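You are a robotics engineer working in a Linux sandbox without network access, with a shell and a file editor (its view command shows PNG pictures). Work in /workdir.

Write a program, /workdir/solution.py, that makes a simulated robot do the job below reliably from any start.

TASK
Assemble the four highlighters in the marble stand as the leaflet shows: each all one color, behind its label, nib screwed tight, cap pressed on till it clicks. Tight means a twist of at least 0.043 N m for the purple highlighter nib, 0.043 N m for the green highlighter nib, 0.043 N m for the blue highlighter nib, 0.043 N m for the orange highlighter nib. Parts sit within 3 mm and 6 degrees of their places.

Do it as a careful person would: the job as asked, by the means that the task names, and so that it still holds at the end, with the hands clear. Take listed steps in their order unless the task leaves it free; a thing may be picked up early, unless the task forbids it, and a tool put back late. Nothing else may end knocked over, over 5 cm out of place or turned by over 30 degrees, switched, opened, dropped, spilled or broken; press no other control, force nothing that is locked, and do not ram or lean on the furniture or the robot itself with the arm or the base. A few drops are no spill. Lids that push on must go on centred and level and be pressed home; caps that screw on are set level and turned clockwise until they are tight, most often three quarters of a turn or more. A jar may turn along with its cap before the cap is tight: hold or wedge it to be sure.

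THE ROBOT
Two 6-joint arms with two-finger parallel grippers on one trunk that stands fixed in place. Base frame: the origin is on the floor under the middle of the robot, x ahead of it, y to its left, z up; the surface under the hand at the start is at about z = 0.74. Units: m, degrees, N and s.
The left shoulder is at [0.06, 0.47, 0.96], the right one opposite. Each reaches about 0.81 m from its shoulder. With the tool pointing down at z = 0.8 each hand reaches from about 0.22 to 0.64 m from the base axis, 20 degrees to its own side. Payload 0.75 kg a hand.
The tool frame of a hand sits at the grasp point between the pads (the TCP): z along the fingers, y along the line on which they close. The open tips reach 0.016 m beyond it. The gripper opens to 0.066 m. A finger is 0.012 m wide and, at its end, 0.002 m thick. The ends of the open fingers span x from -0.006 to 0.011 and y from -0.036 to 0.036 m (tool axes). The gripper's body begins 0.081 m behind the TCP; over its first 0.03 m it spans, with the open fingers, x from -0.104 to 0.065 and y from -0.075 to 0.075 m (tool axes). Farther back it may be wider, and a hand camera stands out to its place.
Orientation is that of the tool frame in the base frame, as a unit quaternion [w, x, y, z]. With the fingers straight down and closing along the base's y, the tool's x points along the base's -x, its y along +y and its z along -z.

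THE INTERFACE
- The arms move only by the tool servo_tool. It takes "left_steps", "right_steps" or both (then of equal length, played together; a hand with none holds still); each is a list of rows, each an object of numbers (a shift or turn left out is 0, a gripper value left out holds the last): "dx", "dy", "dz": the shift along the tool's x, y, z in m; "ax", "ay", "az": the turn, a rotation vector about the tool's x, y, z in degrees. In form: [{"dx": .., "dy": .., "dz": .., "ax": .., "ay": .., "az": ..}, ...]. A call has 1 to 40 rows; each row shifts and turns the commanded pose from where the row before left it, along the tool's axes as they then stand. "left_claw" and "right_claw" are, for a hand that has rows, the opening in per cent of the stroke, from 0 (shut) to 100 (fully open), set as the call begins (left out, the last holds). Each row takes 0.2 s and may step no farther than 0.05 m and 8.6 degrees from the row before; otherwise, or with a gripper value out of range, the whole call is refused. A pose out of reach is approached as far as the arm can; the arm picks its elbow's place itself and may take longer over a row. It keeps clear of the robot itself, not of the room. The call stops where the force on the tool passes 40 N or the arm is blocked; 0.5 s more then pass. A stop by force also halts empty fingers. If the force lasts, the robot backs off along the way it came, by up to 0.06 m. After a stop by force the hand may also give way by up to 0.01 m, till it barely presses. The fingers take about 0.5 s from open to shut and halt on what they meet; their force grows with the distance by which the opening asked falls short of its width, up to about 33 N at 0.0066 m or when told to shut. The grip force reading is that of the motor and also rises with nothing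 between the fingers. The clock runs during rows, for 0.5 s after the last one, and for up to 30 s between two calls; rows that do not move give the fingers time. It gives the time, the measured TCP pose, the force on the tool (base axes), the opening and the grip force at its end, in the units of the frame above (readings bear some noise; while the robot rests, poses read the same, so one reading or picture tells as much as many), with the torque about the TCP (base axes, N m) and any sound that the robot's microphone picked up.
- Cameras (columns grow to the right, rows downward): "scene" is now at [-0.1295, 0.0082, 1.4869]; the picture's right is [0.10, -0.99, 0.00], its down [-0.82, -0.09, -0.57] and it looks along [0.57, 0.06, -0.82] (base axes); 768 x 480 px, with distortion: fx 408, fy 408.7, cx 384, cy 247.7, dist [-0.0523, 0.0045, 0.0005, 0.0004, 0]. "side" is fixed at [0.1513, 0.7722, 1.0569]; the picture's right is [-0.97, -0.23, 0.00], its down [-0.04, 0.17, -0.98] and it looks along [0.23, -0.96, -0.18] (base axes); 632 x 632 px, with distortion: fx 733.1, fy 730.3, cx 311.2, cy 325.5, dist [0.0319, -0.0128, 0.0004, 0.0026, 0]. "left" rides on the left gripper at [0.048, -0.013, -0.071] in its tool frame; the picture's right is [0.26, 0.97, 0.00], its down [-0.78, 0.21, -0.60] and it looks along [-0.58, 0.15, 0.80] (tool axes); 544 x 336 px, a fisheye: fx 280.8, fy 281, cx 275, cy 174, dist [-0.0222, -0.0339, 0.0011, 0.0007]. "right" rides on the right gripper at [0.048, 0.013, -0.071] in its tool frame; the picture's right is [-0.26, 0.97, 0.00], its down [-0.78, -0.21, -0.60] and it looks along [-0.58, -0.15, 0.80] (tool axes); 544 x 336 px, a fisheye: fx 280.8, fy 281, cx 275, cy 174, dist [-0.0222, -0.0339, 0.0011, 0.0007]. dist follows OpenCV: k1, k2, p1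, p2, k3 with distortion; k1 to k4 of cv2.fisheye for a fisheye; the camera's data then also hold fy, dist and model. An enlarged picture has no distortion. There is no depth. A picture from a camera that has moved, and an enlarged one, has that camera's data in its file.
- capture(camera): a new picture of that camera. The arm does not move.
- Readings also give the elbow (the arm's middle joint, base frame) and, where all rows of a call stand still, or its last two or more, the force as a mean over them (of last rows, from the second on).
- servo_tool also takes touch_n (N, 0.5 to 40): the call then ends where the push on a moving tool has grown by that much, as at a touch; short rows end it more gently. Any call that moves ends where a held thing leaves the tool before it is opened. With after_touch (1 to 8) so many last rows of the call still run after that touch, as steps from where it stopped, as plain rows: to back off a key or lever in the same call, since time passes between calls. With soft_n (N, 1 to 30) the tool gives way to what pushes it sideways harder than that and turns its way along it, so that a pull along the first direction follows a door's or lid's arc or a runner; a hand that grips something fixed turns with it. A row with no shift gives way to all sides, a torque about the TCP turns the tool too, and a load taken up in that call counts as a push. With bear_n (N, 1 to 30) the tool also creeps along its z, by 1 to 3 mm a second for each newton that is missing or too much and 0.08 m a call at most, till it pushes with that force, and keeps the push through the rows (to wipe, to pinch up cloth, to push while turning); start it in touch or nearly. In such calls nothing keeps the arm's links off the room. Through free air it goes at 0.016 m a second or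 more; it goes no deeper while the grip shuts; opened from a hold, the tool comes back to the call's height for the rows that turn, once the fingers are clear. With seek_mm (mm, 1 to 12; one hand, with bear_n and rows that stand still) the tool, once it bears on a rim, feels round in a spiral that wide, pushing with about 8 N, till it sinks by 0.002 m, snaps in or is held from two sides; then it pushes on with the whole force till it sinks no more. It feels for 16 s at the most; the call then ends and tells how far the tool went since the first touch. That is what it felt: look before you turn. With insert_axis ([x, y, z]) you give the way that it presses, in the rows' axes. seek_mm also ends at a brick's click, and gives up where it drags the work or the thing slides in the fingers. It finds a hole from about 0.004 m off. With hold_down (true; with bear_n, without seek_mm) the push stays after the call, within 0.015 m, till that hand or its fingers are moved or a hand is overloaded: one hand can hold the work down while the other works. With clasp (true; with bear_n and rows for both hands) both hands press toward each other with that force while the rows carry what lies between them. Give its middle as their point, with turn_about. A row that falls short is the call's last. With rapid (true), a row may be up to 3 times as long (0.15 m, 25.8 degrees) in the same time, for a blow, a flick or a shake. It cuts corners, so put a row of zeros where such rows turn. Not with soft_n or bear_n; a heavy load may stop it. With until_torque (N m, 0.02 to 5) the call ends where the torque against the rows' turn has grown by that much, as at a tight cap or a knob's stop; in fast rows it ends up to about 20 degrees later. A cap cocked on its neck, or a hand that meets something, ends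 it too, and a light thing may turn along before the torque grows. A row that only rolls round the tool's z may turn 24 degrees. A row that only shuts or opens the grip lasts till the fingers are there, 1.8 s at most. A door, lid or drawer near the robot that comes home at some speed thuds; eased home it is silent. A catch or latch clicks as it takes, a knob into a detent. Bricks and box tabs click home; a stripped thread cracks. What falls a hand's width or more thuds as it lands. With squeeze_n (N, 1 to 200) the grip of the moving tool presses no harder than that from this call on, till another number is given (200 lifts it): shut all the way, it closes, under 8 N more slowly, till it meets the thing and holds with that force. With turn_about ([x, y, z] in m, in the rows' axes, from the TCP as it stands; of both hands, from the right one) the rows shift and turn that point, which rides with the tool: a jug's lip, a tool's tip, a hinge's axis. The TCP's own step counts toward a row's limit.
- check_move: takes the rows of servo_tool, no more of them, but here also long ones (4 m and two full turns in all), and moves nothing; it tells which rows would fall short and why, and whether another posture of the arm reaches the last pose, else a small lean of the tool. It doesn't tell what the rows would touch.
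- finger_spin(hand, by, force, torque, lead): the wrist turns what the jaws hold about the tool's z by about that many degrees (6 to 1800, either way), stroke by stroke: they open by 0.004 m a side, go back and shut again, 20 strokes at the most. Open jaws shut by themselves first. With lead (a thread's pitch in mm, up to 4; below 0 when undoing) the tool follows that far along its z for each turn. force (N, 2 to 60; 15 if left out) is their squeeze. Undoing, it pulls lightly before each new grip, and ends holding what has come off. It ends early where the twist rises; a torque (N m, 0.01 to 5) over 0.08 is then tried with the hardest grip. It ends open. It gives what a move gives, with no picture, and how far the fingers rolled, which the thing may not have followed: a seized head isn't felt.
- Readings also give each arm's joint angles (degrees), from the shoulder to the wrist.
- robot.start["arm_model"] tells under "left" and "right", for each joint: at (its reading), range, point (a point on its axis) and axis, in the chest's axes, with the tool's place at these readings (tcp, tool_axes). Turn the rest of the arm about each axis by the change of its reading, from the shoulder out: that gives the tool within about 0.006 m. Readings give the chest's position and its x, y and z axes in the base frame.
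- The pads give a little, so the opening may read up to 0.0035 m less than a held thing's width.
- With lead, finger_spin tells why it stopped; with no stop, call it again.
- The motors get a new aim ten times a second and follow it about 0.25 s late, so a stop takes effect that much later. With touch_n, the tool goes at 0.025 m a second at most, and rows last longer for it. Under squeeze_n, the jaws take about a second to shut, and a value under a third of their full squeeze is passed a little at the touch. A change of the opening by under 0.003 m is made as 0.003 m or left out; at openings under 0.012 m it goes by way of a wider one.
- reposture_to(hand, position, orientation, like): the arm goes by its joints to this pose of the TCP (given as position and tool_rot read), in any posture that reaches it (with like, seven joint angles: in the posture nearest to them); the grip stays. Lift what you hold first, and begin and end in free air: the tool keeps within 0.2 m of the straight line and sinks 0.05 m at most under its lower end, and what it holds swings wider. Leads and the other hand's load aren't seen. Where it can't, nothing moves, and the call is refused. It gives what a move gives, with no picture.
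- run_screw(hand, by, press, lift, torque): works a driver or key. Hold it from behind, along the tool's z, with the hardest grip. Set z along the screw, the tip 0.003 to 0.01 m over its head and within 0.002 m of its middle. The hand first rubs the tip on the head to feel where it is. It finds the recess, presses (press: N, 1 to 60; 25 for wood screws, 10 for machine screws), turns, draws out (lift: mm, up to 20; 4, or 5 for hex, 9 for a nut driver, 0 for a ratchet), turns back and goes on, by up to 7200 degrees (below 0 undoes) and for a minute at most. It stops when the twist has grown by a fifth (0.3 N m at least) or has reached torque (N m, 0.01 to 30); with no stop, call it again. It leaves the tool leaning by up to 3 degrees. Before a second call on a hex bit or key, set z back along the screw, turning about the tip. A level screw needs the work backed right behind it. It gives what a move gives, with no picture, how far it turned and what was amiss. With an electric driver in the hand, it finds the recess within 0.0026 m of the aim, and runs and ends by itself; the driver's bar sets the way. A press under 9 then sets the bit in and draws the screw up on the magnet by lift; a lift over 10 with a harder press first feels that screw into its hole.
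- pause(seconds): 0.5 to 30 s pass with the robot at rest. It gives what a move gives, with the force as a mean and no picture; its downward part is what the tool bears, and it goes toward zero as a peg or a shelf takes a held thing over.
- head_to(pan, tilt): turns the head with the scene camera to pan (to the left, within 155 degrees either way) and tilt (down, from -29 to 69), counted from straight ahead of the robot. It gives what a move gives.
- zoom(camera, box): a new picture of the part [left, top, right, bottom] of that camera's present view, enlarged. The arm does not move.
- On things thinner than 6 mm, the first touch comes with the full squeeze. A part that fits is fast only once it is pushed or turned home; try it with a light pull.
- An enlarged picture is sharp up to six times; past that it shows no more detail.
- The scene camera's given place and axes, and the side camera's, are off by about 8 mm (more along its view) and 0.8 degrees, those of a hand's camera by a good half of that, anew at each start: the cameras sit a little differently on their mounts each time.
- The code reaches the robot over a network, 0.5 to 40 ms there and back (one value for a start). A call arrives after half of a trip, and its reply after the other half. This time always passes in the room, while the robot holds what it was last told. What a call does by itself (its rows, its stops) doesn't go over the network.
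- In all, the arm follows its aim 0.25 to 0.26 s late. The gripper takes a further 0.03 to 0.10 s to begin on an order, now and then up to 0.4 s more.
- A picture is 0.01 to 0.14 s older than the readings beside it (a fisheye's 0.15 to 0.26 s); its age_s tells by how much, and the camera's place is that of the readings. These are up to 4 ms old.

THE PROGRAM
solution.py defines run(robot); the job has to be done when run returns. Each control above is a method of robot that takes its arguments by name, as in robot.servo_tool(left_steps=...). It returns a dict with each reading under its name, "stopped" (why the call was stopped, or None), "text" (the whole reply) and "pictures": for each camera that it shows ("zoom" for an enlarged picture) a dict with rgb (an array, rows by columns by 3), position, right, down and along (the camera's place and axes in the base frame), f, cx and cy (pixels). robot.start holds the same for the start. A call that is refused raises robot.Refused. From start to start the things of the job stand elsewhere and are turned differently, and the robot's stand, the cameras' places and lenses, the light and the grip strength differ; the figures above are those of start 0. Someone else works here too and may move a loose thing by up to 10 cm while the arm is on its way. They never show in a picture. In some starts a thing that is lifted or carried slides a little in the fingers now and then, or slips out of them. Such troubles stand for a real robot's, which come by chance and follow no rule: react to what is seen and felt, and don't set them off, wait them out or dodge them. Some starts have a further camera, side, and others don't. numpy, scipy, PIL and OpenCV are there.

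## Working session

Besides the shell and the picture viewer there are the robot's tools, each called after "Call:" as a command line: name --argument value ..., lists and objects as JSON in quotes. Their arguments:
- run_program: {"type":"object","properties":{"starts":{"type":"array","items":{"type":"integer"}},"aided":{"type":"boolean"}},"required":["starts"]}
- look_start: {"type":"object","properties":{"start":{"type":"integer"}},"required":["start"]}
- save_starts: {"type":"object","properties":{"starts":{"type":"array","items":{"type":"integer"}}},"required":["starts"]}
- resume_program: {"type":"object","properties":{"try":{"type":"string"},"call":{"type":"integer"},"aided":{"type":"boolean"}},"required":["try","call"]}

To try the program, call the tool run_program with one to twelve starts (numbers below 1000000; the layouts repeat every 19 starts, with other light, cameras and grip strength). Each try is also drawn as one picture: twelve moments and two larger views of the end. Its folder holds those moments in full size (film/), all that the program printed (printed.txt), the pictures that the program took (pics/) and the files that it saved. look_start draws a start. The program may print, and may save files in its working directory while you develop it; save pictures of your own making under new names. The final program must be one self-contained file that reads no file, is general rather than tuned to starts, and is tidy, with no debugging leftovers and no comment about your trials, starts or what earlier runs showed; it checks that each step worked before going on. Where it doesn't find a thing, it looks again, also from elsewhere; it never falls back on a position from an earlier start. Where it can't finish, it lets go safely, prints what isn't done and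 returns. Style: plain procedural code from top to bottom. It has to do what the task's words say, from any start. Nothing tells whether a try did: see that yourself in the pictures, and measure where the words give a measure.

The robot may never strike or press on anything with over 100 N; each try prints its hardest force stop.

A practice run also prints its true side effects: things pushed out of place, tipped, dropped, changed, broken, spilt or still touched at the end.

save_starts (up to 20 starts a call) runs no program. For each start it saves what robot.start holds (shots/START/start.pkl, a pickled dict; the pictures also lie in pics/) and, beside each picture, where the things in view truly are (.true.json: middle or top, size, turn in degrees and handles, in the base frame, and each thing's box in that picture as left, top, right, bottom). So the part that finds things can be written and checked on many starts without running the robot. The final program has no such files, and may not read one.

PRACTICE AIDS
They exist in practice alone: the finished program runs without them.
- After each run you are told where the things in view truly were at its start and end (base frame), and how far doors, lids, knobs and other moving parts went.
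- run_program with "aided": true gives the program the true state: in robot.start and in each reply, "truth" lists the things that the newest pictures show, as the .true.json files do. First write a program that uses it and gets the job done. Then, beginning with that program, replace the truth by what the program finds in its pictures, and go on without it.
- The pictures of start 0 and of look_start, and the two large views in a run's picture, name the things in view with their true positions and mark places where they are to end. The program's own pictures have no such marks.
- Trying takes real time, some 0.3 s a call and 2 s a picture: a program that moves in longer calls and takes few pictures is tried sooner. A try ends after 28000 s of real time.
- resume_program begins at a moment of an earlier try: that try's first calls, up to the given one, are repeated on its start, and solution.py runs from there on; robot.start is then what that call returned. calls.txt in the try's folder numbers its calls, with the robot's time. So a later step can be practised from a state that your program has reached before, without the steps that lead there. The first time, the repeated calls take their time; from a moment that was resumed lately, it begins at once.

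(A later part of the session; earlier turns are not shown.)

Call:
run_program --starts '[1010,1011,1012,1013,1014,1015,1016,1017,1018]'

```text
start 1010: the program ran to its end; ended at 1211 s after 832 calls; force stops 0; side effects: none; picture: runs/043_start1010/film.png
truly, at the start (base frame, m): marble desk stand middle [0.497, 0.039, 0.758], turned -69.0 degrees; purple highlighter barrel middle [0.3, -0.009, 0.783], turned -20.0 degrees; purple ink cartridge middle [0.378, 0.085, 0.782], turned -95.0 degrees; green highlighter barrel middle [0.295, 0.047, 0.783], turned -68.0 degrees; green ink cartridge middle [0.371, 0.002, 0.782], turned -95.0 degrees; blue highlighter barrel middle [0.401, 0.221, 0.783], turned 168.0 degrees; blue ink cartridge middle [0.381, 0.127, 0.782], turned -95.0 degrees; orange highlighter barrel middle [0.525, 0.286, 0.783], turned -100.0 degrees; orange ink cartridge middle [0.374, 0.044, 0.782], turned -95.0 degrees; purple highlighter nib middle [0.34, -0.06, 0.749], turned 76.0 degrees; purple barrel cap middle [0.624, -0.186, 0.764], turned -88.0 degrees; green highlighter nib middle [0.552, -0.115, 0.761], turned -72.0 degrees; green barrel cap middle [0.371, -0.203, 0.764], turned -65.0 degrees; blue highlighter nib middle [0.425, -0.108, 0.761], turned -124.0 degrees; blue barrel cap middle [0.535, -0.223, 0.764], turned -113.0 degrees; orange highlighter nib middle [0.322, -0.114, 0.761], turned -91.0 degrees
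truly, at the end (base frame, m): marble desk stand middle [0.497, 0.039, 0.758], turned -69.0 degrees; purple highlighter barrel middle [0.483, 0.117, 0.791], turned -70.0 degrees; purple ink cartridge middle [0.483, 0.117, 0.811], turned -104.0 degrees; green highlighter barrel middle [0.501, 0.069, 0.791], turned -69.0 degrees; green ink cartridge middle [0.501, 0.069, 0.811], turned -73.0 degrees; blue highlighter barrel middle [0.519, 0.02, 0.791], turned -159.0 degrees; blue ink cartridge middle [0.519, 0.02, 0.811], turned -37.0 degrees; orange highlighter barrel middle [0.538, -0.029, 0.791], turned 111.0 degrees; orange ink cartridge middle [0.538, -0.029, 0.811], turned -163.0 degrees; purple highlighter nib middle [0.483, 0.117, 0.847], turned 81.0 degrees; purple barrel cap middle [0.483, 0.117, 0.85], turned -135.0 degrees; green highlighter nib middle [0.501, 0.069, 0.847], turned -75.0 degrees; green barrel cap middle [0.501, 0.069, 0.85], turned -162.0 degrees; blue highlighter nib middle [0.519, 0.02, 0.847], turned -58.0 degrees; blue barrel cap middle [0.519, 0.02, 0.85], turned -45.0 degrees; orange highlighter nib middle [0.538, -0.029, 0.847], turned 155.0 degrees
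Twist on the nibs: purple 0.15 N m, green 0.24 N m, blue 0.14 N m, orange 0.22 N m
Caps that clicked: purple, green, blue, orange
All four highlighters are assembled.

start 1011: the program ran to its end; ended at 1608 s after 1108 calls; force stops 0; side effects: none; picture: runs/043_start1011/film.png
truly, at the start (base frame, m): marble desk stand middle [0.573, 0.071, 0.758], turned -82.0 degrees; purple highlighter barrel middle [0.325, 0.104, 0.783], turned 75.0 degrees; purple ink cartridge middle [0.478, 0.061, 0.782], turned -89.0 degrees; green highlighter barrel middle [0.399, 0.166, 0.783], turned 131.0 degrees; green ink cartridge middle [0.48, -0.023, 0.782], turned -89.0 degrees; blue highlighter barrel middle [0.547, 0.271, 0.783], turned 85.0 degrees; blue ink cartridge middle [0.477, 0.103, 0.782], turned -89.0 degrees; orange highlighter barrel middle [0.448, 0.342, 0.783], turned -2.0 degrees; orange ink cartridge middle [0.479, 0.019, 0.782], turned -89.0 degrees; purple highlighter nib middle [0.478, -0.084, 0.761], turned -125.0 degrees; purple barrel cap middle [0.611, -0.231, 0.751], turned -30.0 degrees; green highlighter nib middle [0.608, -0.096, 0.749], turned -161.0 degrees; green barrel cap middle [0.42, -0.231, 0.764], turned -72.0 degrees; blue highlighter nib middle [0.409, -0.08, 0.761], turned -113.0 degrees; blue barrel cap middle [0.46, -0.181, 0.764], turned -90.0 degrees; orange highlighter nib middle [0.529, -0.096, 0.749], turned 90.0 degrees
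truly, at the end (base frame, m): marble desk stand middle [0.573, 0.071, 0.758], turned -82.0 degrees; purple highlighter barrel middle [0.576, 0.151, 0.791], turned 98.0 degrees; purple ink cartridge middle [0.576, 0.151, 0.811], turned -79.0 degrees; green highlighter barrel middle [0.584, 0.099, 0.791], turned -172.0 degrees; green ink cartridge middle [0.584, 0.099, 0.811], turned -82.0 degrees; blue highlighter barrel middle [0.591, 0.048, 0.791], turned 8.0 degrees; blue ink cartridge middle [0.591, 0.048, 0.811], turned 21.0 degrees; orange highlighter barrel middle [0.598, -0.004, 0.791], turned -82.0 degrees; orange ink cartridge middle [0.598, -0.004, 0.811], turned -45.0 degrees; purple highlighter nib middle [0.576, 0.151, 0.847], turned -79.0 degrees; purple barrel cap middle [0.576, 0.151, 0.85], turned 125.0 degrees; green highlighter nib middle [0.584, 0.099, 0.847], turned -174.0 degrees; green barrel cap middle [0.584, 0.099, 0.85], turned 167.0 degrees; blue highlighter nib middle [0.591, 0.048, 0.847], turned -37.0 degrees; blue barrel cap middle [0.591, 0.048, 0.85], turned -4.0 degrees; orange highlighter nib middle [0.598, -0.004, 0.847], turned -113.0 degrees
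Twist on the nibs: purple 0.09 N m, green 0.10 N m, blue 0.18 N m, orange 0.14 N m
Caps that clicked: purple, green, blue, orange
All four highlighters are assembled.

start 1012: the program ran to its end; ended at 1393 s after 918 calls; force stops 0; side effects: none; picture: runs/043_start1012/film.png
truly, at the start (base frame, m): marble desk stand middle [0.505, 0.023, 0.758], turned -80.0 degrees; purple highlighter barrel middle [0.365, 0.011, 0.783], turned -127.0 degrees; purple ink cartridge middle [0.345, 0.153, 0.782], turned -99.0 degrees; green highlighter barrel middle [0.28, 0.019, 0.783], turned -79.0 degrees; green ink cartridge middle [0.332, 0.07, 0.782], turned -99.0 degrees; blue highlighter barrel middle [0.428, 0.359, 0.783], turned -31.0 degrees; blue ink cartridge middle [0.351, 0.195, 0.782], turned -99.0 degrees; orange highlighter barrel middle [0.471, 0.315, 0.783], turned 98.0 degrees; orange ink cartridge middle [0.338, 0.112, 0.782], turned -99.0 degrees; purple highlighter nib middle [0.422, -0.14, 0.749], turned -79.0 degrees; purple barrel cap middle [0.489, -0.235, 0.764], turned -80.0 degrees; green highlighter nib middle [0.549, -0.129, 0.761], turned -100.0 degrees; green barrel cap middle [0.36, -0.178, 0.751], turned 116.0 degrees; blue highlighter nib middle [0.49, -0.185, 0.749], turned -158.0 degrees; blue barrel cap middle [0.423, -0.231, 0.764], turned -89.0 degrees; orange highlighter nib middle [0.305, -0.114, 0.761], turned -117.0 degrees
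truly, at the end (base frame, m): marble desk stand middle [0.505, 0.023, 0.758], turned -80.0 degrees; purple highlighter barrel middle [0.506, 0.103, 0.791], turned -170.0 degrees; purple ink cartridge middle [0.506, 0.103, 0.811], turned -48.0 degrees; green highlighter barrel middle [0.515, 0.052, 0.791], turned 10.0 degrees; green ink cartridge middle [0.515, 0.052, 0.811], turned -158.0 degrees; blue highlighter barrel middle [0.523, 0.0, 0.791], turned -170.0 degrees; blue ink cartridge middle [0.523, 0.001, 0.811], turned 167.0 degrees; orange highlighter barrel middle [0.532, -0.051, 0.791], turned -169.0 degrees; orange ink cartridge middle [0.532, -0.051, 0.811], turned -144.0 degrees; purple highlighter nib middle [0.506, 0.103, 0.847], turned 105.0 degrees; purple barrel cap middle [0.506, 0.103, 0.85], turned -170.0 degrees; green highlighter nib middle [0.515, 0.052, 0.847], turned -121.0 degrees; green barrel cap middle [0.515, 0.052, 0.85], turned -167.0 degrees; blue highlighter nib middle [0.523, 0.0, 0.847], turned -20.0 degrees; blue barrel cap middle [0.523, 0.0, 0.85], turned -19.0 degrees; orange highlighter nib middle [0.532, -0.051, 0.847], turned 148.0 degrees
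Trouble: the purple nib is not where it was
Twist on the nibs: purple 0.24 N m, green 0.15 N m, blue 0.12 N m, orange 0.18 N m
Caps that clicked: purple, green, blue, orange
All four highlighters are assembled.

start 1013: the program ran to its end; ended at 1278 s after 840 calls; force stops 0; side effects: none; picture: runs/043_start1013/film.png
truly, at the start (base frame, m): marble desk stand middle [0.549, 0.154, 0.758], turned 105.0 degrees; purple highlighter barrel middle [0.375, 0.272, 0.783], turned 101.0 degrees; purple ink cartridge middle [0.401, 0.163, 0.782], turned -91.0 degrees; green highlighter barrel middle [0.373, 0.337, 0.783], turned 97.0 degrees; green ink cartridge middle [0.399, 0.079, 0.782], turned -91.0 degrees; blue highlighter barrel middle [0.597, 0.346, 0.783], turned 166.0 degrees; blue ink cartridge middle [0.402, 0.205, 0.782], turned -91.0 degrees; orange highlighter barrel middle [0.338, 0.203, 0.783], turned -109.0 degrees; orange ink cartridge middle [0.4, 0.121, 0.782], turned -91.0 degrees; purple highlighter nib middle [0.416, -0.038, 0.761], turned -124.0 degrees; purple barrel cap middle [0.617, -0.132, 0.764], turned -118.0 degrees; green highlighter nib middle [0.595, -0.039, 0.761], turned -113.0 degrees; green barrel cap middle [0.52, -0.014, 0.764], turned -115.0 degrees; blue highlighter nib middle [0.595, 0.008, 0.761], turned -72.0 degrees; blue barrel cap middle [0.435, -0.173, 0.764], turned -104.0 degrees; orange highlighter nib middle [0.364, -0.001, 0.749], turned -63.0 degrees
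truly, at the end (base frame, m): marble desk stand middle [0.549, 0.154, 0.758], turned 105.0 degrees; purple highlighter barrel middle [0.556, 0.075, 0.791], turned 105.0 degrees; purple ink cartridge middle [0.556, 0.075, 0.811], turned -176.0 degrees; green highlighter barrel middle [0.543, 0.125, 0.791], turned 105.0 degrees; green ink cartridge middle [0.543, 0.125, 0.811], turned -100.0 degrees; blue highlighter barrel middle [0.529, 0.175, 0.791], turned 105.0 degrees; blue ink cartridge middle [0.529, 0.175, 0.811], turned -73.0 degrees; orange highlighter barrel middle [0.516, 0.225, 0.791], turned 15.0 degrees; orange ink cartridge middle [0.516, 0.226, 0.811], turned -47.0 degrees; purple highlighter nib middle [0.556, 0.075, 0.847], turned -122.0 degrees; purple barrel cap middle [0.556, 0.075, 0.85], turned -150.0 degrees; green highlighter nib middle [0.543, 0.125, 0.847], turned -101.0 degrees; green barrel cap middle [0.543, 0.125, 0.85], turned -93.0 degrees; blue highlighter nib middle [0.529, 0.175, 0.847], turned -167.0 degrees; blue barrel cap middle [0.529, 0.175, 0.85], turned -81.0 degrees; orange highlighter nib middle [0.516, 0.225, 0.847], turned 61.0 degrees
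Twist on the nibs: purple 0.16 N m, green 0.15 N m, blue 0.16 N m, orange 0.08 N m
Caps that clicked: purple, green, blue, orange
All four highlighters are assembled.

start 1014: the program ran to its end; ended at 1294 s after 835 calls; force stops 0; side effects: none; picture: runs/043_start1014/film.png
truly, at the start (base frame, m): marble desk stand middle [0.493, 0.135, 0.758], turned 78.0 degrees; purple highlighter barrel middle [0.459, 0.365, 0.783], turned -84.0 degrees; purple ink cartridge middle [0.37, 0.119, 0.782], turned -83.0 degrees; green highlighter barrel middle [0.39, 0.287, 0.783], turned -65.0 degrees; green ink cartridge middle [0.381, 0.036, 0.782], turned -83.0 degrees; blue highlighter barrel middle [0.392, 0.221, 0.783], turned -166.0 degrees; blue ink cartridge middle [0.365, 0.16, 0.782], turned -83.0 degrees; orange highlighter barrel middle [0.295, 0.224, 0.783], turned 69.0 degrees; orange ink cartridge middle [0.375, 0.077, 0.782], turned -83.0 degrees; purple highlighter nib middle [0.448, -0.024, 0.761], turned -61.0 degrees; purple barrel cap middle [0.581, -0.173, 0.764], turned -88.0 degrees; green highlighter nib middle [0.408, -0.07, 0.749], turned -80.0 degrees; green barrel cap middle [0.339, -0.135, 0.751], turned -4.0 degrees; blue highlighter nib middle [0.517, -0.021, 0.749], turned -177.0 degrees; blue barrel cap middle [0.509, -0.179, 0.751], turned 10.0 degrees; orange highlighter nib middle [0.416, -0.119, 0.761], turned -81.0 degrees
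truly, at the end (base frame, m): marble desk stand middle [0.493, 0.135, 0.758], turned 78.0 degrees; purple highlighter barrel middle [0.463, 0.061, 0.791], turned 168.0 degrees; purple ink cartridge middle [0.464, 0.061, 0.811], turned -173.0 degrees; green highlighter barrel middle [0.474, 0.112, 0.791], turned -12.0 degrees; green ink cartridge middle [0.474, 0.112, 0.811], turned -123.0 degrees; blue highlighter barrel middle [0.484, 0.163, 0.791], turned 78.0 degrees; blue ink cartridge middle [0.485, 0.163, 0.811], turned -58.0 degrees; orange highlighter barrel middle [0.495, 0.214, 0.791], turned 168.0 degrees; orange ink cartridge middle [0.495, 0.215, 0.811], turned -42.0 degrees; purple highlighter nib middle [0.463, 0.061, 0.847], turned -63.0 degrees; purple barrel cap middle [0.463, 0.061, 0.85], turned -26.0 degrees; green highlighter nib middle [0.474, 0.112, 0.847], turned -59.0 degrees; green barrel cap middle [0.474, 0.112, 0.85], turned -104.0 degrees; blue highlighter nib middle [0.484, 0.163, 0.847], turned 60.0 degrees; blue barrel cap middle [0.484, 0.163, 0.85], turned 131.0 degrees; orange highlighter nib middle [0.495, 0.214, 0.847], turned -106.0 degrees
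Trouble: the blue nib is not where it was
Trouble: the stand's labels are not in view
Trouble: the stand's labels are not clear
Trouble: the stand's labels are not clear
Twist on the nibs: purple 0.10 N m, green 0.07 N m, blue 0.11 N m, orange 0.09 N m
Caps that clicked: purple, green, blue, orange
All four highlighters are assembled.

start 1015: the program ran to its end; ended at 1197 s after 849 calls; force stops 0; side effects: none; picture: runs/043_start1015/film.png
truly, at the start (base frame, m): marble desk stand middle [0.495, 0.014, 0.758], turned -92.0 degrees; purple highlighter barrel middle [0.387, -0.008, 0.783], turned -173.0 degrees; purple ink cartridge middle [0.397, 0.143, 0.782], turned -95.0 degrees; green highlighter barrel middle [0.472, 0.26, 0.783], turned 67.0 degrees; green ink cartridge middle [0.39, 0.059, 0.782], turned -95.0 degrees; blue highlighter barrel middle [0.521, 0.216, 0.783], turned 142.0 degrees; blue ink cartridge middle [0.4, 0.185, 0.782], turned -95.0 degrees; orange highlighter barrel middle [0.305, 0.053, 0.783], turned 153.0 degrees; orange ink cartridge middle [0.393, 0.101, 0.782], turned -95.0 degrees; purple highlighter nib middle [0.31, -0.027, 0.761], turned -116.0 degrees; purple barrel cap middle [0.537, -0.196, 0.751], turned -26.0 degrees; green highlighter nib middle [0.395, -0.081, 0.761], turned -70.0 degrees; green barrel cap middle [0.298, -0.087, 0.764], turned -59.0 degrees; blue highlighter nib middle [0.459, -0.126, 0.761], turned -121.0 degrees; blue barrel cap middle [0.423, -0.168, 0.764], turned -101.0 degrees; orange highlighter nib middle [0.378, -0.136, 0.761], turned -76.0 degrees
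truly, at the end (base frame, m): marble desk stand middle [0.495, 0.014, 0.758], turned -92.0 degrees; purple highlighter barrel middle [0.511, 0.092, 0.791], turned 179.0 degrees; purple ink cartridge middle [0.511, 0.092, 0.811], turned -52.0 degrees; green highlighter barrel middle [0.51, 0.04, 0.791], turned 178.0 degrees; green ink cartridge middle [0.51, 0.04, 0.811], turned -165.0 degrees; blue highlighter barrel middle [0.508, -0.012, 0.791], turned 88.0 degrees; blue ink cartridge middle [0.508, -0.013, 0.811], turned -28.0 degrees; orange highlighter barrel middle [0.507, -0.064, 0.791], turned 88.0 degrees; orange ink cartridge middle [0.507, -0.064, 0.811], turned 23.0 degrees; purple highlighter nib middle [0.511, 0.092, 0.847], turned -117.0 degrees; purple barrel cap middle [0.511, 0.092, 0.85], turned 117.0 degrees; green highlighter nib middle [0.51, 0.04, 0.847], turned -65.0 degrees; green barrel cap middle [0.51, 0.04, 0.85], turned -33.0 degrees; blue highlighter nib middle [0.508, -0.012, 0.847], turned -167.0 degrees; blue barrel cap middle [0.508, -0.012, 0.85], turned 7.0 degrees; orange highlighter nib middle [0.507, -0.064, 0.847], turned -40.0 degrees
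Twist on the nibs: purple 0.11 N m, green 0.18 N m, blue 0.20 N m, orange 0.11 N m
Caps that clicked: purple, green, blue, orange
All four highlighters are assembled.

start 1016: the program ran to its end; ended at 1361 s after 883 calls; force stops 0; side effects: none; picture: runs/043_start1016/film.png
truly, at the start (base frame, m): marble desk stand middle [0.487, 0.07, 0.758], turned -89.0 degrees; purple highlighter barrel middle [0.519, 0.301, 0.783], turned -69.0 degrees; purple ink cartridge middle [0.362, 0.063, 0.782], turned -90.0 degrees; green highlighter barrel middle [0.33, 0.197, 0.783], turned -57.0 degrees; green ink cartridge middle [0.362, -0.021, 0.782], turned -90.0 degrees; blue highlighter barrel middle [0.414, -0.006, 0.783], turned 135.0 degrees; blue ink cartridge middle [0.362, 0.105, 0.782], turned -90.0 degrees; orange highlighter barrel middle [0.292, 0.011, 0.783], turned 84.0 degrees; orange ink cartridge middle [0.362, 0.021, 0.782], turned -90.0 degrees; purple highlighter nib middle [0.425, -0.107, 0.749], turned -154.0 degrees; purple barrel cap middle [0.526, -0.174, 0.764], turned -69.0 degrees; green highlighter nib middle [0.535, -0.128, 0.761], turned -90.0 degrees; green barrel cap middle [0.355, -0.213, 0.751], turned 118.0 degrees; blue highlighter nib middle [0.486, -0.108, 0.749], turned -149.0 degrees; blue barrel cap middle [0.433, -0.201, 0.764], turned -99.0 degrees; orange highlighter nib middle [0.349, -0.123, 0.749], turned 163.0 degrees
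truly, at the end (base frame, m): marble desk stand middle [0.487, 0.071, 0.758], turned -89.0 degrees; purple highlighter barrel middle [0.5, 0.149, 0.791], turned -179.0 degrees; purple ink cartridge middle [0.5, 0.149, 0.811], turned -84.0 degrees; green highlighter barrel middle [0.501, 0.096, 0.791], turned -89.0 degrees; green ink cartridge middle [0.5, 0.097, 0.811], turned -60.0 degrees; blue highlighter barrel middle [0.502, 0.045, 0.791], turned 91.0 degrees; blue ink cartridge middle [0.501, 0.045, 0.811], turned -42.0 degrees; orange highlighter barrel middle [0.503, -0.007, 0.791], turned 91.0 degrees; orange ink cartridge middle [0.503, -0.007, 0.811], turned -78.0 degrees; purple highlighter nib middle [0.5, 0.149, 0.847], turned 95.0 degrees; purple barrel cap middle [0.5, 0.149, 0.85], turned -33.0 degrees; green highlighter nib middle [0.501, 0.096, 0.847], turned -4.0 degrees; green barrel cap middle [0.501, 0.096, 0.85], turned -101.0 degrees; blue highlighter nib middle [0.502, 0.045, 0.847], turned -179.0 degrees; blue barrel cap middle [0.502, 0.045, 0.85], turned -25.0 degrees; orange highlighter nib middle [0.503, -0.007, 0.847], turned -85.0 degrees
Trouble: stopped in row 4 (left hand): the held thing left the tool; the commanded pose is now the measured one
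Twist on the nibs: purple 0.12 N m, green 0.15 N m, blue 0.27 N m, orange 0.15 N m
Caps that clicked: purple, green, blue, orange
All four highlighters are assembled.

start 1017: the program ran to its end; ended at 1239 s after 822 calls; force stops 0; side effects: none; picture: runs/043_start1017/film.png
truly, at the start (base frame, m): marble desk stand middle [0.508, 0.105, 0.758], turned -102.0 degrees; purple highlighter barrel middle [0.358, 0.298, 0.783], turned 98.0 degrees; purple ink cartridge middle [0.378, 0.172, 0.782], turned -104.0 degrees; green highlighter barrel middle [0.427, 0.35, 0.783], turned 155.0 degrees; green ink cartridge middle [0.357, 0.09, 0.782], turned -104.0 degrees; blue highlighter barrel middle [0.555, 0.259, 0.783], turned -81.0 degrees; blue ink cartridge middle [0.388, 0.212, 0.782], turned -104.0 degrees; orange highlighter barrel middle [0.299, 0.003, 0.783], turned 76.0 degrees; orange ink cartridge middle [0.367, 0.131, 0.782], turned -104.0 degrees; purple highlighter nib middle [0.409, -0.056, 0.761], turned -101.0 degrees; purple barrel cap middle [0.563, -0.16, 0.764], turned -90.0 degrees; green highlighter nib middle [0.381, 0.02, 0.749], turned 170.0 degrees; green barrel cap middle [0.319, -0.138, 0.751], turned 91.0 degrees; blue highlighter nib middle [0.548, -0.108, 0.749], turned -76.0 degrees; blue barrel cap middle [0.471, -0.19, 0.751], turned 165.0 degrees; orange highlighter nib middle [0.472, -0.06, 0.761], turned -119.0 degrees
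truly, at the end (base frame, m): marble desk stand middle [0.509, 0.105, 0.758], turned -102.0 degrees; purple highlighter barrel middle [0.538, 0.178, 0.791], turned 79.0 degrees; purple ink cartridge middle [0.538, 0.178, 0.811], turned -106.0 degrees; green highlighter barrel middle [0.528, 0.127, 0.791], turned 78.0 degrees; green ink cartridge middle [0.528, 0.127, 0.811], turned -163.0 degrees; blue highlighter barrel middle [0.517, 0.076, 0.791], turned 169.0 degrees; blue ink cartridge middle [0.517, 0.076, 0.811], turned -48.0 degrees; orange highlighter barrel middle [0.507, 0.025, 0.791], turned 168.0 degrees; orange ink cartridge middle [0.507, 0.025, 0.811], turned -23.0 degrees; purple highlighter nib middle [0.538, 0.178, 0.847], turned -72.0 degrees; purple barrel cap middle [0.538, 0.178, 0.85], turned -38.0 degrees; green highlighter nib middle [0.528, 0.127, 0.847], turned -160.0 degrees; green barrel cap middle [0.528, 0.127, 0.85], turned 174.0 degrees; blue highlighter nib middle [0.517, 0.076, 0.847], turned 153.0 degrees; blue barrel cap middle [0.517, 0.076, 0.85], turned 108.0 degrees; orange highlighter nib middle [0.507, 0.025, 0.847], turned -99.0 degrees
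Twist on the nibs: purple 0.25 N m, green 0.20 N m, blue 0.11 N m, orange 0.09 N m
Caps that clicked: purple, green, blue, orange
All four highlighters are assembled.

start 1018: the program ran to its end; ended at 1350 s after 886 calls; force stops 0; side effects: none; picture: runs/043_start1018/film.png
truly, at the start (base frame, m): marble desk stand middle [0.513, -0.032, 0.758], turned -93.0 degrees; purple highlighter barrel middle [0.432, -0.062, 0.783], turned -139.0 degrees; purple ink cartridge middle [0.346, -0.029, 0.782], turned -93.0 degrees; green highlighter barrel middle [0.505, 0.184, 0.783], turned 16.0 degrees; green ink cartridge middle [0.341, -0.113, 0.782], turned -93.0 degrees; blue highlighter barrel middle [0.358, 0.166, 0.783], turned -97.0 degrees; blue ink cartridge middle [0.349, 0.013, 0.782], turned -93.0 degrees; orange highlighter barrel middle [0.279, -0.016, 0.783], turned -54.0 degrees; orange ink cartridge middle [0.344, -0.071, 0.782], turned -93.0 degrees; purple highlighter nib middle [0.498, -0.186, 0.761], turned -124.0 degrees; purple barrel cap middle [0.537, -0.323, 0.764], turned -98.0 degrees; green highlighter nib middle [0.523, -0.27, 0.761], turned -82.0 degrees; green barrel cap middle [0.414, -0.168, 0.751], turned -30.0 degrees; blue highlighter nib middle [0.553, -0.233, 0.761], turned -97.0 degrees; blue barrel cap middle [0.327, -0.29, 0.764], turned -102.0 degrees; orange highlighter nib middle [0.483, -0.241, 0.761], turned -107.0 degrees
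truly, at the end (base frame, m): marble desk stand middle [0.513, -0.032, 0.758], turned -93.0 degrees; purple highlighter barrel middle [0.53, 0.045, 0.791], turned -93.0 degrees; purple ink cartridge middle [0.53, 0.045, 0.811], turned -101.0 degrees; green highlighter barrel middle [0.528, -0.007, 0.791], turned -3.0 degrees; green ink cartridge middle [0.528, -0.007, 0.811], turned -30.0 degrees; blue highlighter barrel middle [0.525, -0.059, 0.791], turned 177.0 degrees; blue ink cartridge middle [0.526, -0.059, 0.811], turned -128.0 degrees; orange highlighter barrel middle [0.523, -0.111, 0.791], turned 177.0 degrees; orange ink cartridge middle [0.522, -0.111, 0.811], turned -116.0 degrees; purple highlighter nib middle [0.53, 0.045, 0.847], turned -150.0 degrees; purple barrel cap middle [0.53, 0.045, 0.85], turned -152.0 degrees; green highlighter nib middle [0.528, -0.007, 0.847], turned -3.0 degrees; green barrel cap middle [0.528, -0.007, 0.85], turned 103.0 degrees; blue highlighter nib middle [0.526, -0.059, 0.847], turned 13.0 degrees; blue barrel cap middle [0.526, -0.059, 0.85], turned -153.0 degrees; orange highlighter nib middle [0.523, -0.111, 0.847], turned -50.0 degrees
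Trouble: stopped in row 4 (right hand): the held thing left the tool; the commanded pose is now the measured one
Trouble: stopped in row 4 (right hand): the held thing left the tool; the commanded pose is now the measured one
Twist on the nibs: purple 0.08 N m, green 0.14 N m, blue 0.07 N m, orange 0.12 N m
Caps that clicked: purple, green, blue, orange
All four highlighters are assembled.
```

```bash
cd /workdir && ls runs/043_start1018 runs/043_start1018/film && cat dev/v5.py && for s in 1016 1018; do echo == $s; grep -n -B3 -A3 "left the tool" runs/043_start$s/calls.txt | cut -c1-260; done
```

```text
runs/043_start1018:
calls.txt
film
film.png
pics
printed.txt
solution.py

runs/043_start1018/film:
00_0s.png
01_30s.png
02_84s.png
03_145s.png
04_206s.png
05_316s.png
06_436s.png
07_676s.png
08_801s.png
09_940s.png
10_1162s.png
11_1350s.png
import cv2,sys,glob,numpy as np,os
ims=[]
for a in sys.argv[1:]:
    run,ns=a.split(':')
    for n in ns.split(','):
        im=cv2.imread(glob.glob('/workdir/runs/%s/pics/%03d_*.png'%(run,int(n)))[0]); h=int(os.environ.get('H',300)); im=cv2.resize(im,(int(im.shape[1]*h/im.shape[0]),h),interpolation=cv2.INTER_AREA)
        cv2.putText(im,run[-4:]+' '+n,(4,22),0,.7,(0,255,255),2); ims.append(im)
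rows=[[]]
for im in ims:
    if sum(i.shape[1] for i in rows[-1])+im.shape[1]>1900: rows.append([])
    rows[-1].append(im)
rows=[np.hstack(r) for r in rows]; w=max(r.shape[1] for r in rows)
cv2.imwrite('/workdir/view/a.png',np.vstack([np.pad(r,((0,0),(0,w-r.shape[1]),(0,0))) for r in rows]))
== 1016
== 1018
```

View /workdir/runs/043_start1018/film.png

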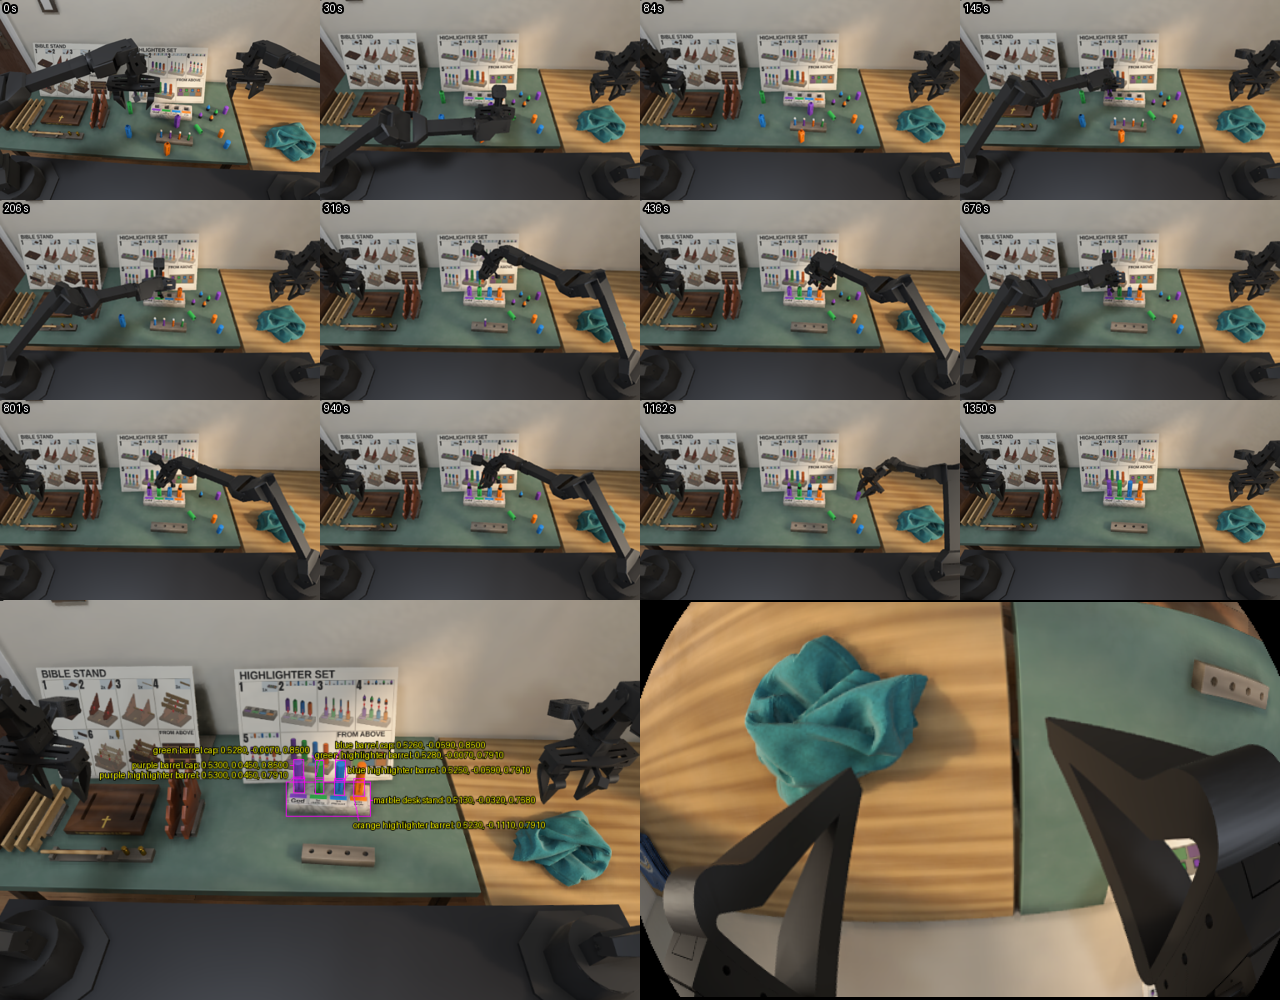

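```bash
cd /workdir && cat > dev/ends.py <<'E'
import cv2,glob,numpy as np
ims=[]
for d in sorted(glob.glob('runs/042_*')+glob.glob('runs/043_*')):
    ps=sorted(glob.glob(d+'/pics/*.png'),key=lambda p:int(p.split('/')[-1].split('_')[0]))
    z=[p for p in ps if 'zoom' in p or 'scene' in p]
    print(d,[p.split('/')[-1] for p in ps[-3:]])
    im=cv2.imread(z[-1]); h=300
    im=cv2.resize(im,(int(im.shape[1]*h/im.shape[0]),h),interpolation=cv2.INTER_AREA)
    c=np.zeros((300,470,3),np.uint8); w=min(470,im.shape[1]); o=(im.shape[1]-w)//2; c[:,:w]=im[:,o:o+w]
    cv2.putText(c,d[-4:],(4,22),0,.7,(0,255,255),2); ims.append(c)
while len(ims)%4: ims.append(np.zeros_like(ims[0]))
cv2.imwrite('view/b.png',np.vstack([np.hstack(ims[i:i+4]) for i in range(0,len(ims),4)]))
E
python3 dev/ends.py; head -5 runs/043_start1018/calls.txt | cut -c1-250; for s in 1016 1018; do echo == $s; grep -n -i -E "stop|left the" runs/043_start$s/calls.txt | cut -c1-220 | head -20; done
```

```text
runs/042_start1001 ['813_zoom.png', '820_zoom.png', '840_zoom.png']
runs/042_start1002 ['787_zoom.png', '794_zoom.png', '809_zoom.png']
runs/042_start1003 ['891_zoom.png', '899_zoom.png', '924_zoom.png']
runs/042_start1004 ['957_zoom.png', '966_zoom.png', '985_zoom.png']
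runs/042_start1005 ['1036_zoom.png', '1043_zoom.png', '1061_zoom.png']
runs/042_start1006 ['868_zoom.png', '876_zoom.png', '899_zoom.png']
runs/042_start1007 ['953_zoom.png', '960_zoom.png', '981_zoom.png']
runs/042_start1008 ['830_zoom.png', '838_zoom.png', '860_zoom.png']
runs/042_start1009 ['879_zoom.png', '886_zoom.png', '907_zoom.png']
runs/043_start1010 ['855_zoom.png', '864_zoom.png', '887_zoom.png']
runs/043_start1011 ['1133_zoom.png', '1144_zoom.png', '1166_zoom.png']
runs/043_start1012 ['943_zoom.png', '950_zoom.png', '973_zoom.png']
runs/043_start1013 ['867_zoom.png', '874_zoom.png', '895_zoom.png']
runs/043_start1014 ['858_zoom.png', '867_zoom.png', '890_zoom.png']
runs/043_start1015 ['870_zoom.png', '880_zoom.png', '902_zoom.png']
runs/043_start1016 ['912_zoom.png', '919_zoom.png', '939_zoom.png']
runs/043_start1017 ['844_zoom.png', '852_zoom.png', '874_zoom.png']
runs/043_start1018 ['907_zoom.png', '914_zoom.png', '942_zoom.png']
1 0.8 s reposture_to
2 1.5 s reposture_to
3 4.8 s servo_tool
4 5.9 s head_to
5 5.9 s capture
== 1016
== 1018
```

View /workdir/view/b.png

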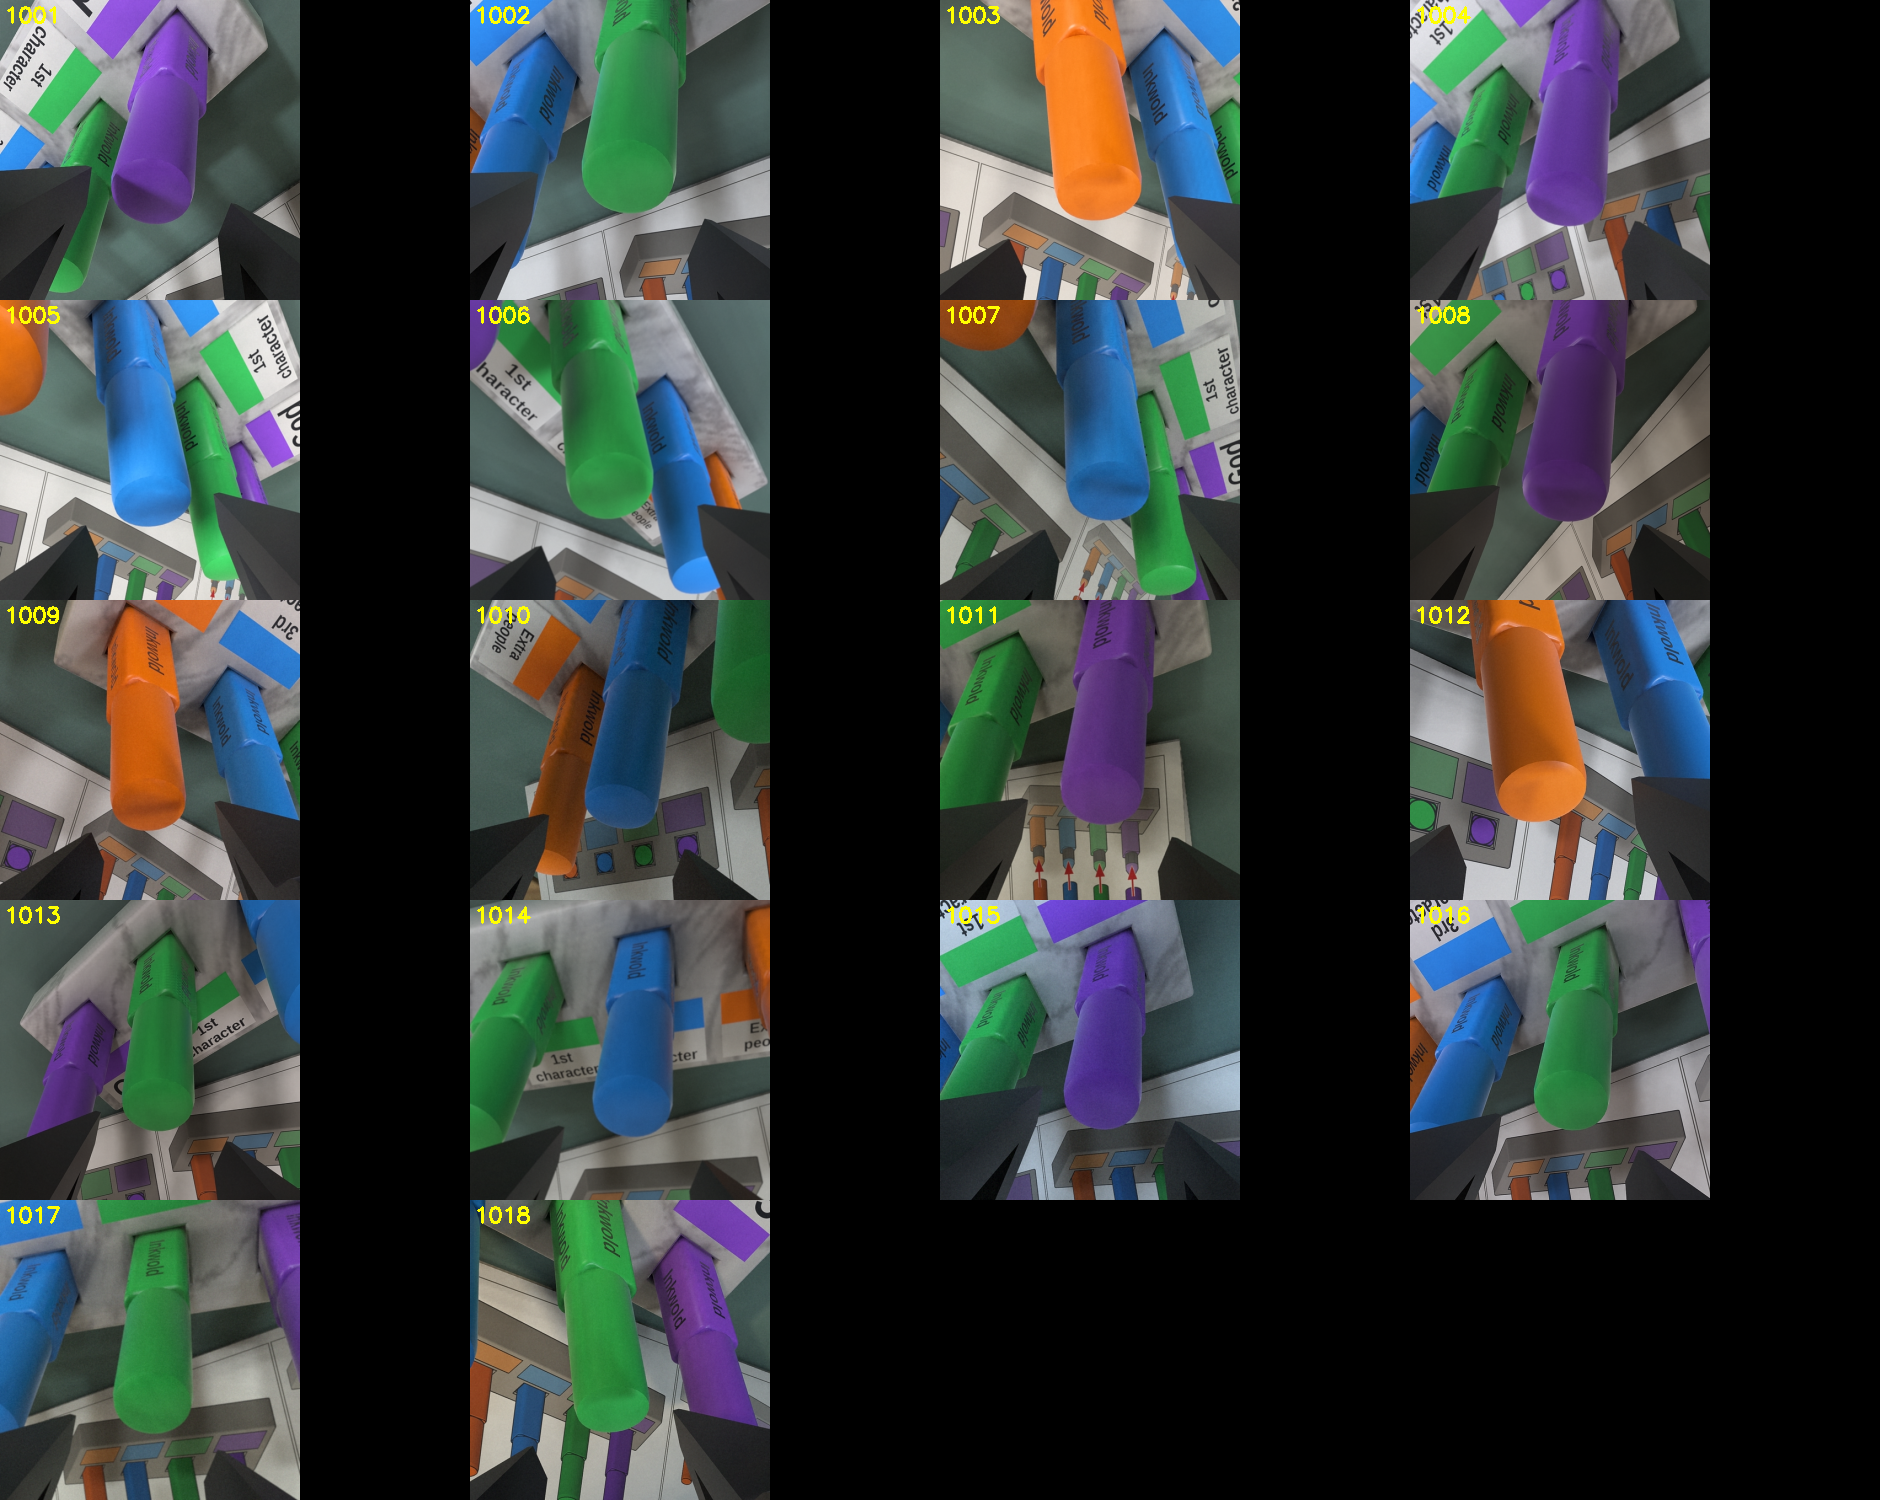

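```bash
cd /workdir && cat > dev/ends.py <<'E'
import cv2,glob,numpy as np
ims=[]
for d in sorted(glob.glob('runs/042_*')+glob.glob('runs/043_*')):
    im=cv2.imread(sorted(glob.glob(d+'/film/*.png'))[-1])
    hsv=cv2.cvtColor(im,cv2.COLOR_BGR2HSV)
    m=((hsv[...,0]>120)&(hsv[...,0]<150)&(hsv[...,1]>120)&(hsv[...,2]>50)).astype(np.uint8)
    b=((hsv[...,0]>98)&(hsv[...,0]<112)&(hsv[...,1]>160)&(hsv[...,2]>90)).astype(np.uint8)
    k=cv2.GaussianBlur(m.astype(np.float32),(0,0),22)*cv2.GaussianBlur(b.astype(np.float32),(0,0),22)
    y,x=np.unravel_index(k.argmax(),k.shape)
    c=cv2.getRectSubPix(im,(150,110),(float(x),float(y+5)))
    c=cv2.resize(c,None,fx=2.5,fy=2.5,interpolation=cv2.INTER_CUBIC)
    cv2.putText(c,d[-4:],(4,22),0,.7,(0,255,255),2); ims.append(c)
while len(ims)%5: ims.append(np.zeros_like(ims[0]))
cv2.imwrite('view/b.png',np.vstack([np.hstack(ims[i:i+5]) for i in range(0,len(ims),5)]))
E
python3 dev/ends.py; grep -n "held thing\|stopped\|def report\|Trouble" solution.py | head -30
```

```text
25:class Trouble(Exception):
39:    except (Trouble, ArithmeticError, LookupError, TypeError, ValueError, cv2.error) as trouble:
40:        print("Trouble:", trouble)
185:        raise Trouble(f"{name} was refused: {refusal}")
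220:        if reply["stopped"] or short:
223:            raise Trouble(reply["stopped"] or "a pose was out of reach")
502:        raise Trouble("the stand's labels are not in view")
513:        raise Trouble("the stand's labels are not clear")
624:        raise Trouble("the stand's labels did not show often enough")
627:        raise Trouble("the pictures of the stand do not agree")
639:            raise Trouble("the stand's labels are not clear")
1009:        raise Trouble(f"no grip on {part.name} has room")
1279:        raise Trouble(f"{part.name} is not where it was")
1294:        raise Trouble(f"no camera can see the ends of {cap.name}")
1323:        raise Trouble(f"{part.name} does not sit in the fingers as it should")
1339:        raise Trouble(f"something keeps the fingers from {part.name}")
1348:        raise Trouble(f"{part.name} lay on an edge and had to be tipped on to its side")
1350:        raise Trouble(f"the fingers missed {part.name}")
1478:        raise Trouble(f"{part.name} is not where it was")
1490:        raise Trouble("the socket is not where it was")
1513:        raise Trouble(f"{part.name} did not go in")
1531:        raise Trouble(f"{nib.name} did not go over the cartridge")
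1552:        raise Trouble(f"no hand has room to turn {nib.name}")
1567:            raise Trouble(f"{nib.name} does not get tight")
1571:            raise Trouble(f"the fingers missed {nib.name}")
1608:        raise Trouble(f"{cap.name} did not go over the nib")
1686:                raise Trouble(f"{part.name} hangs askew on its nib")
1690:        raise Trouble(f"{part.name} does not show in its place")
1713:    raise Trouble(f"{part.name} does not get nearer to its place")
1720:            raise Trouble(f"{part.name} is nowhere to be seen")
```

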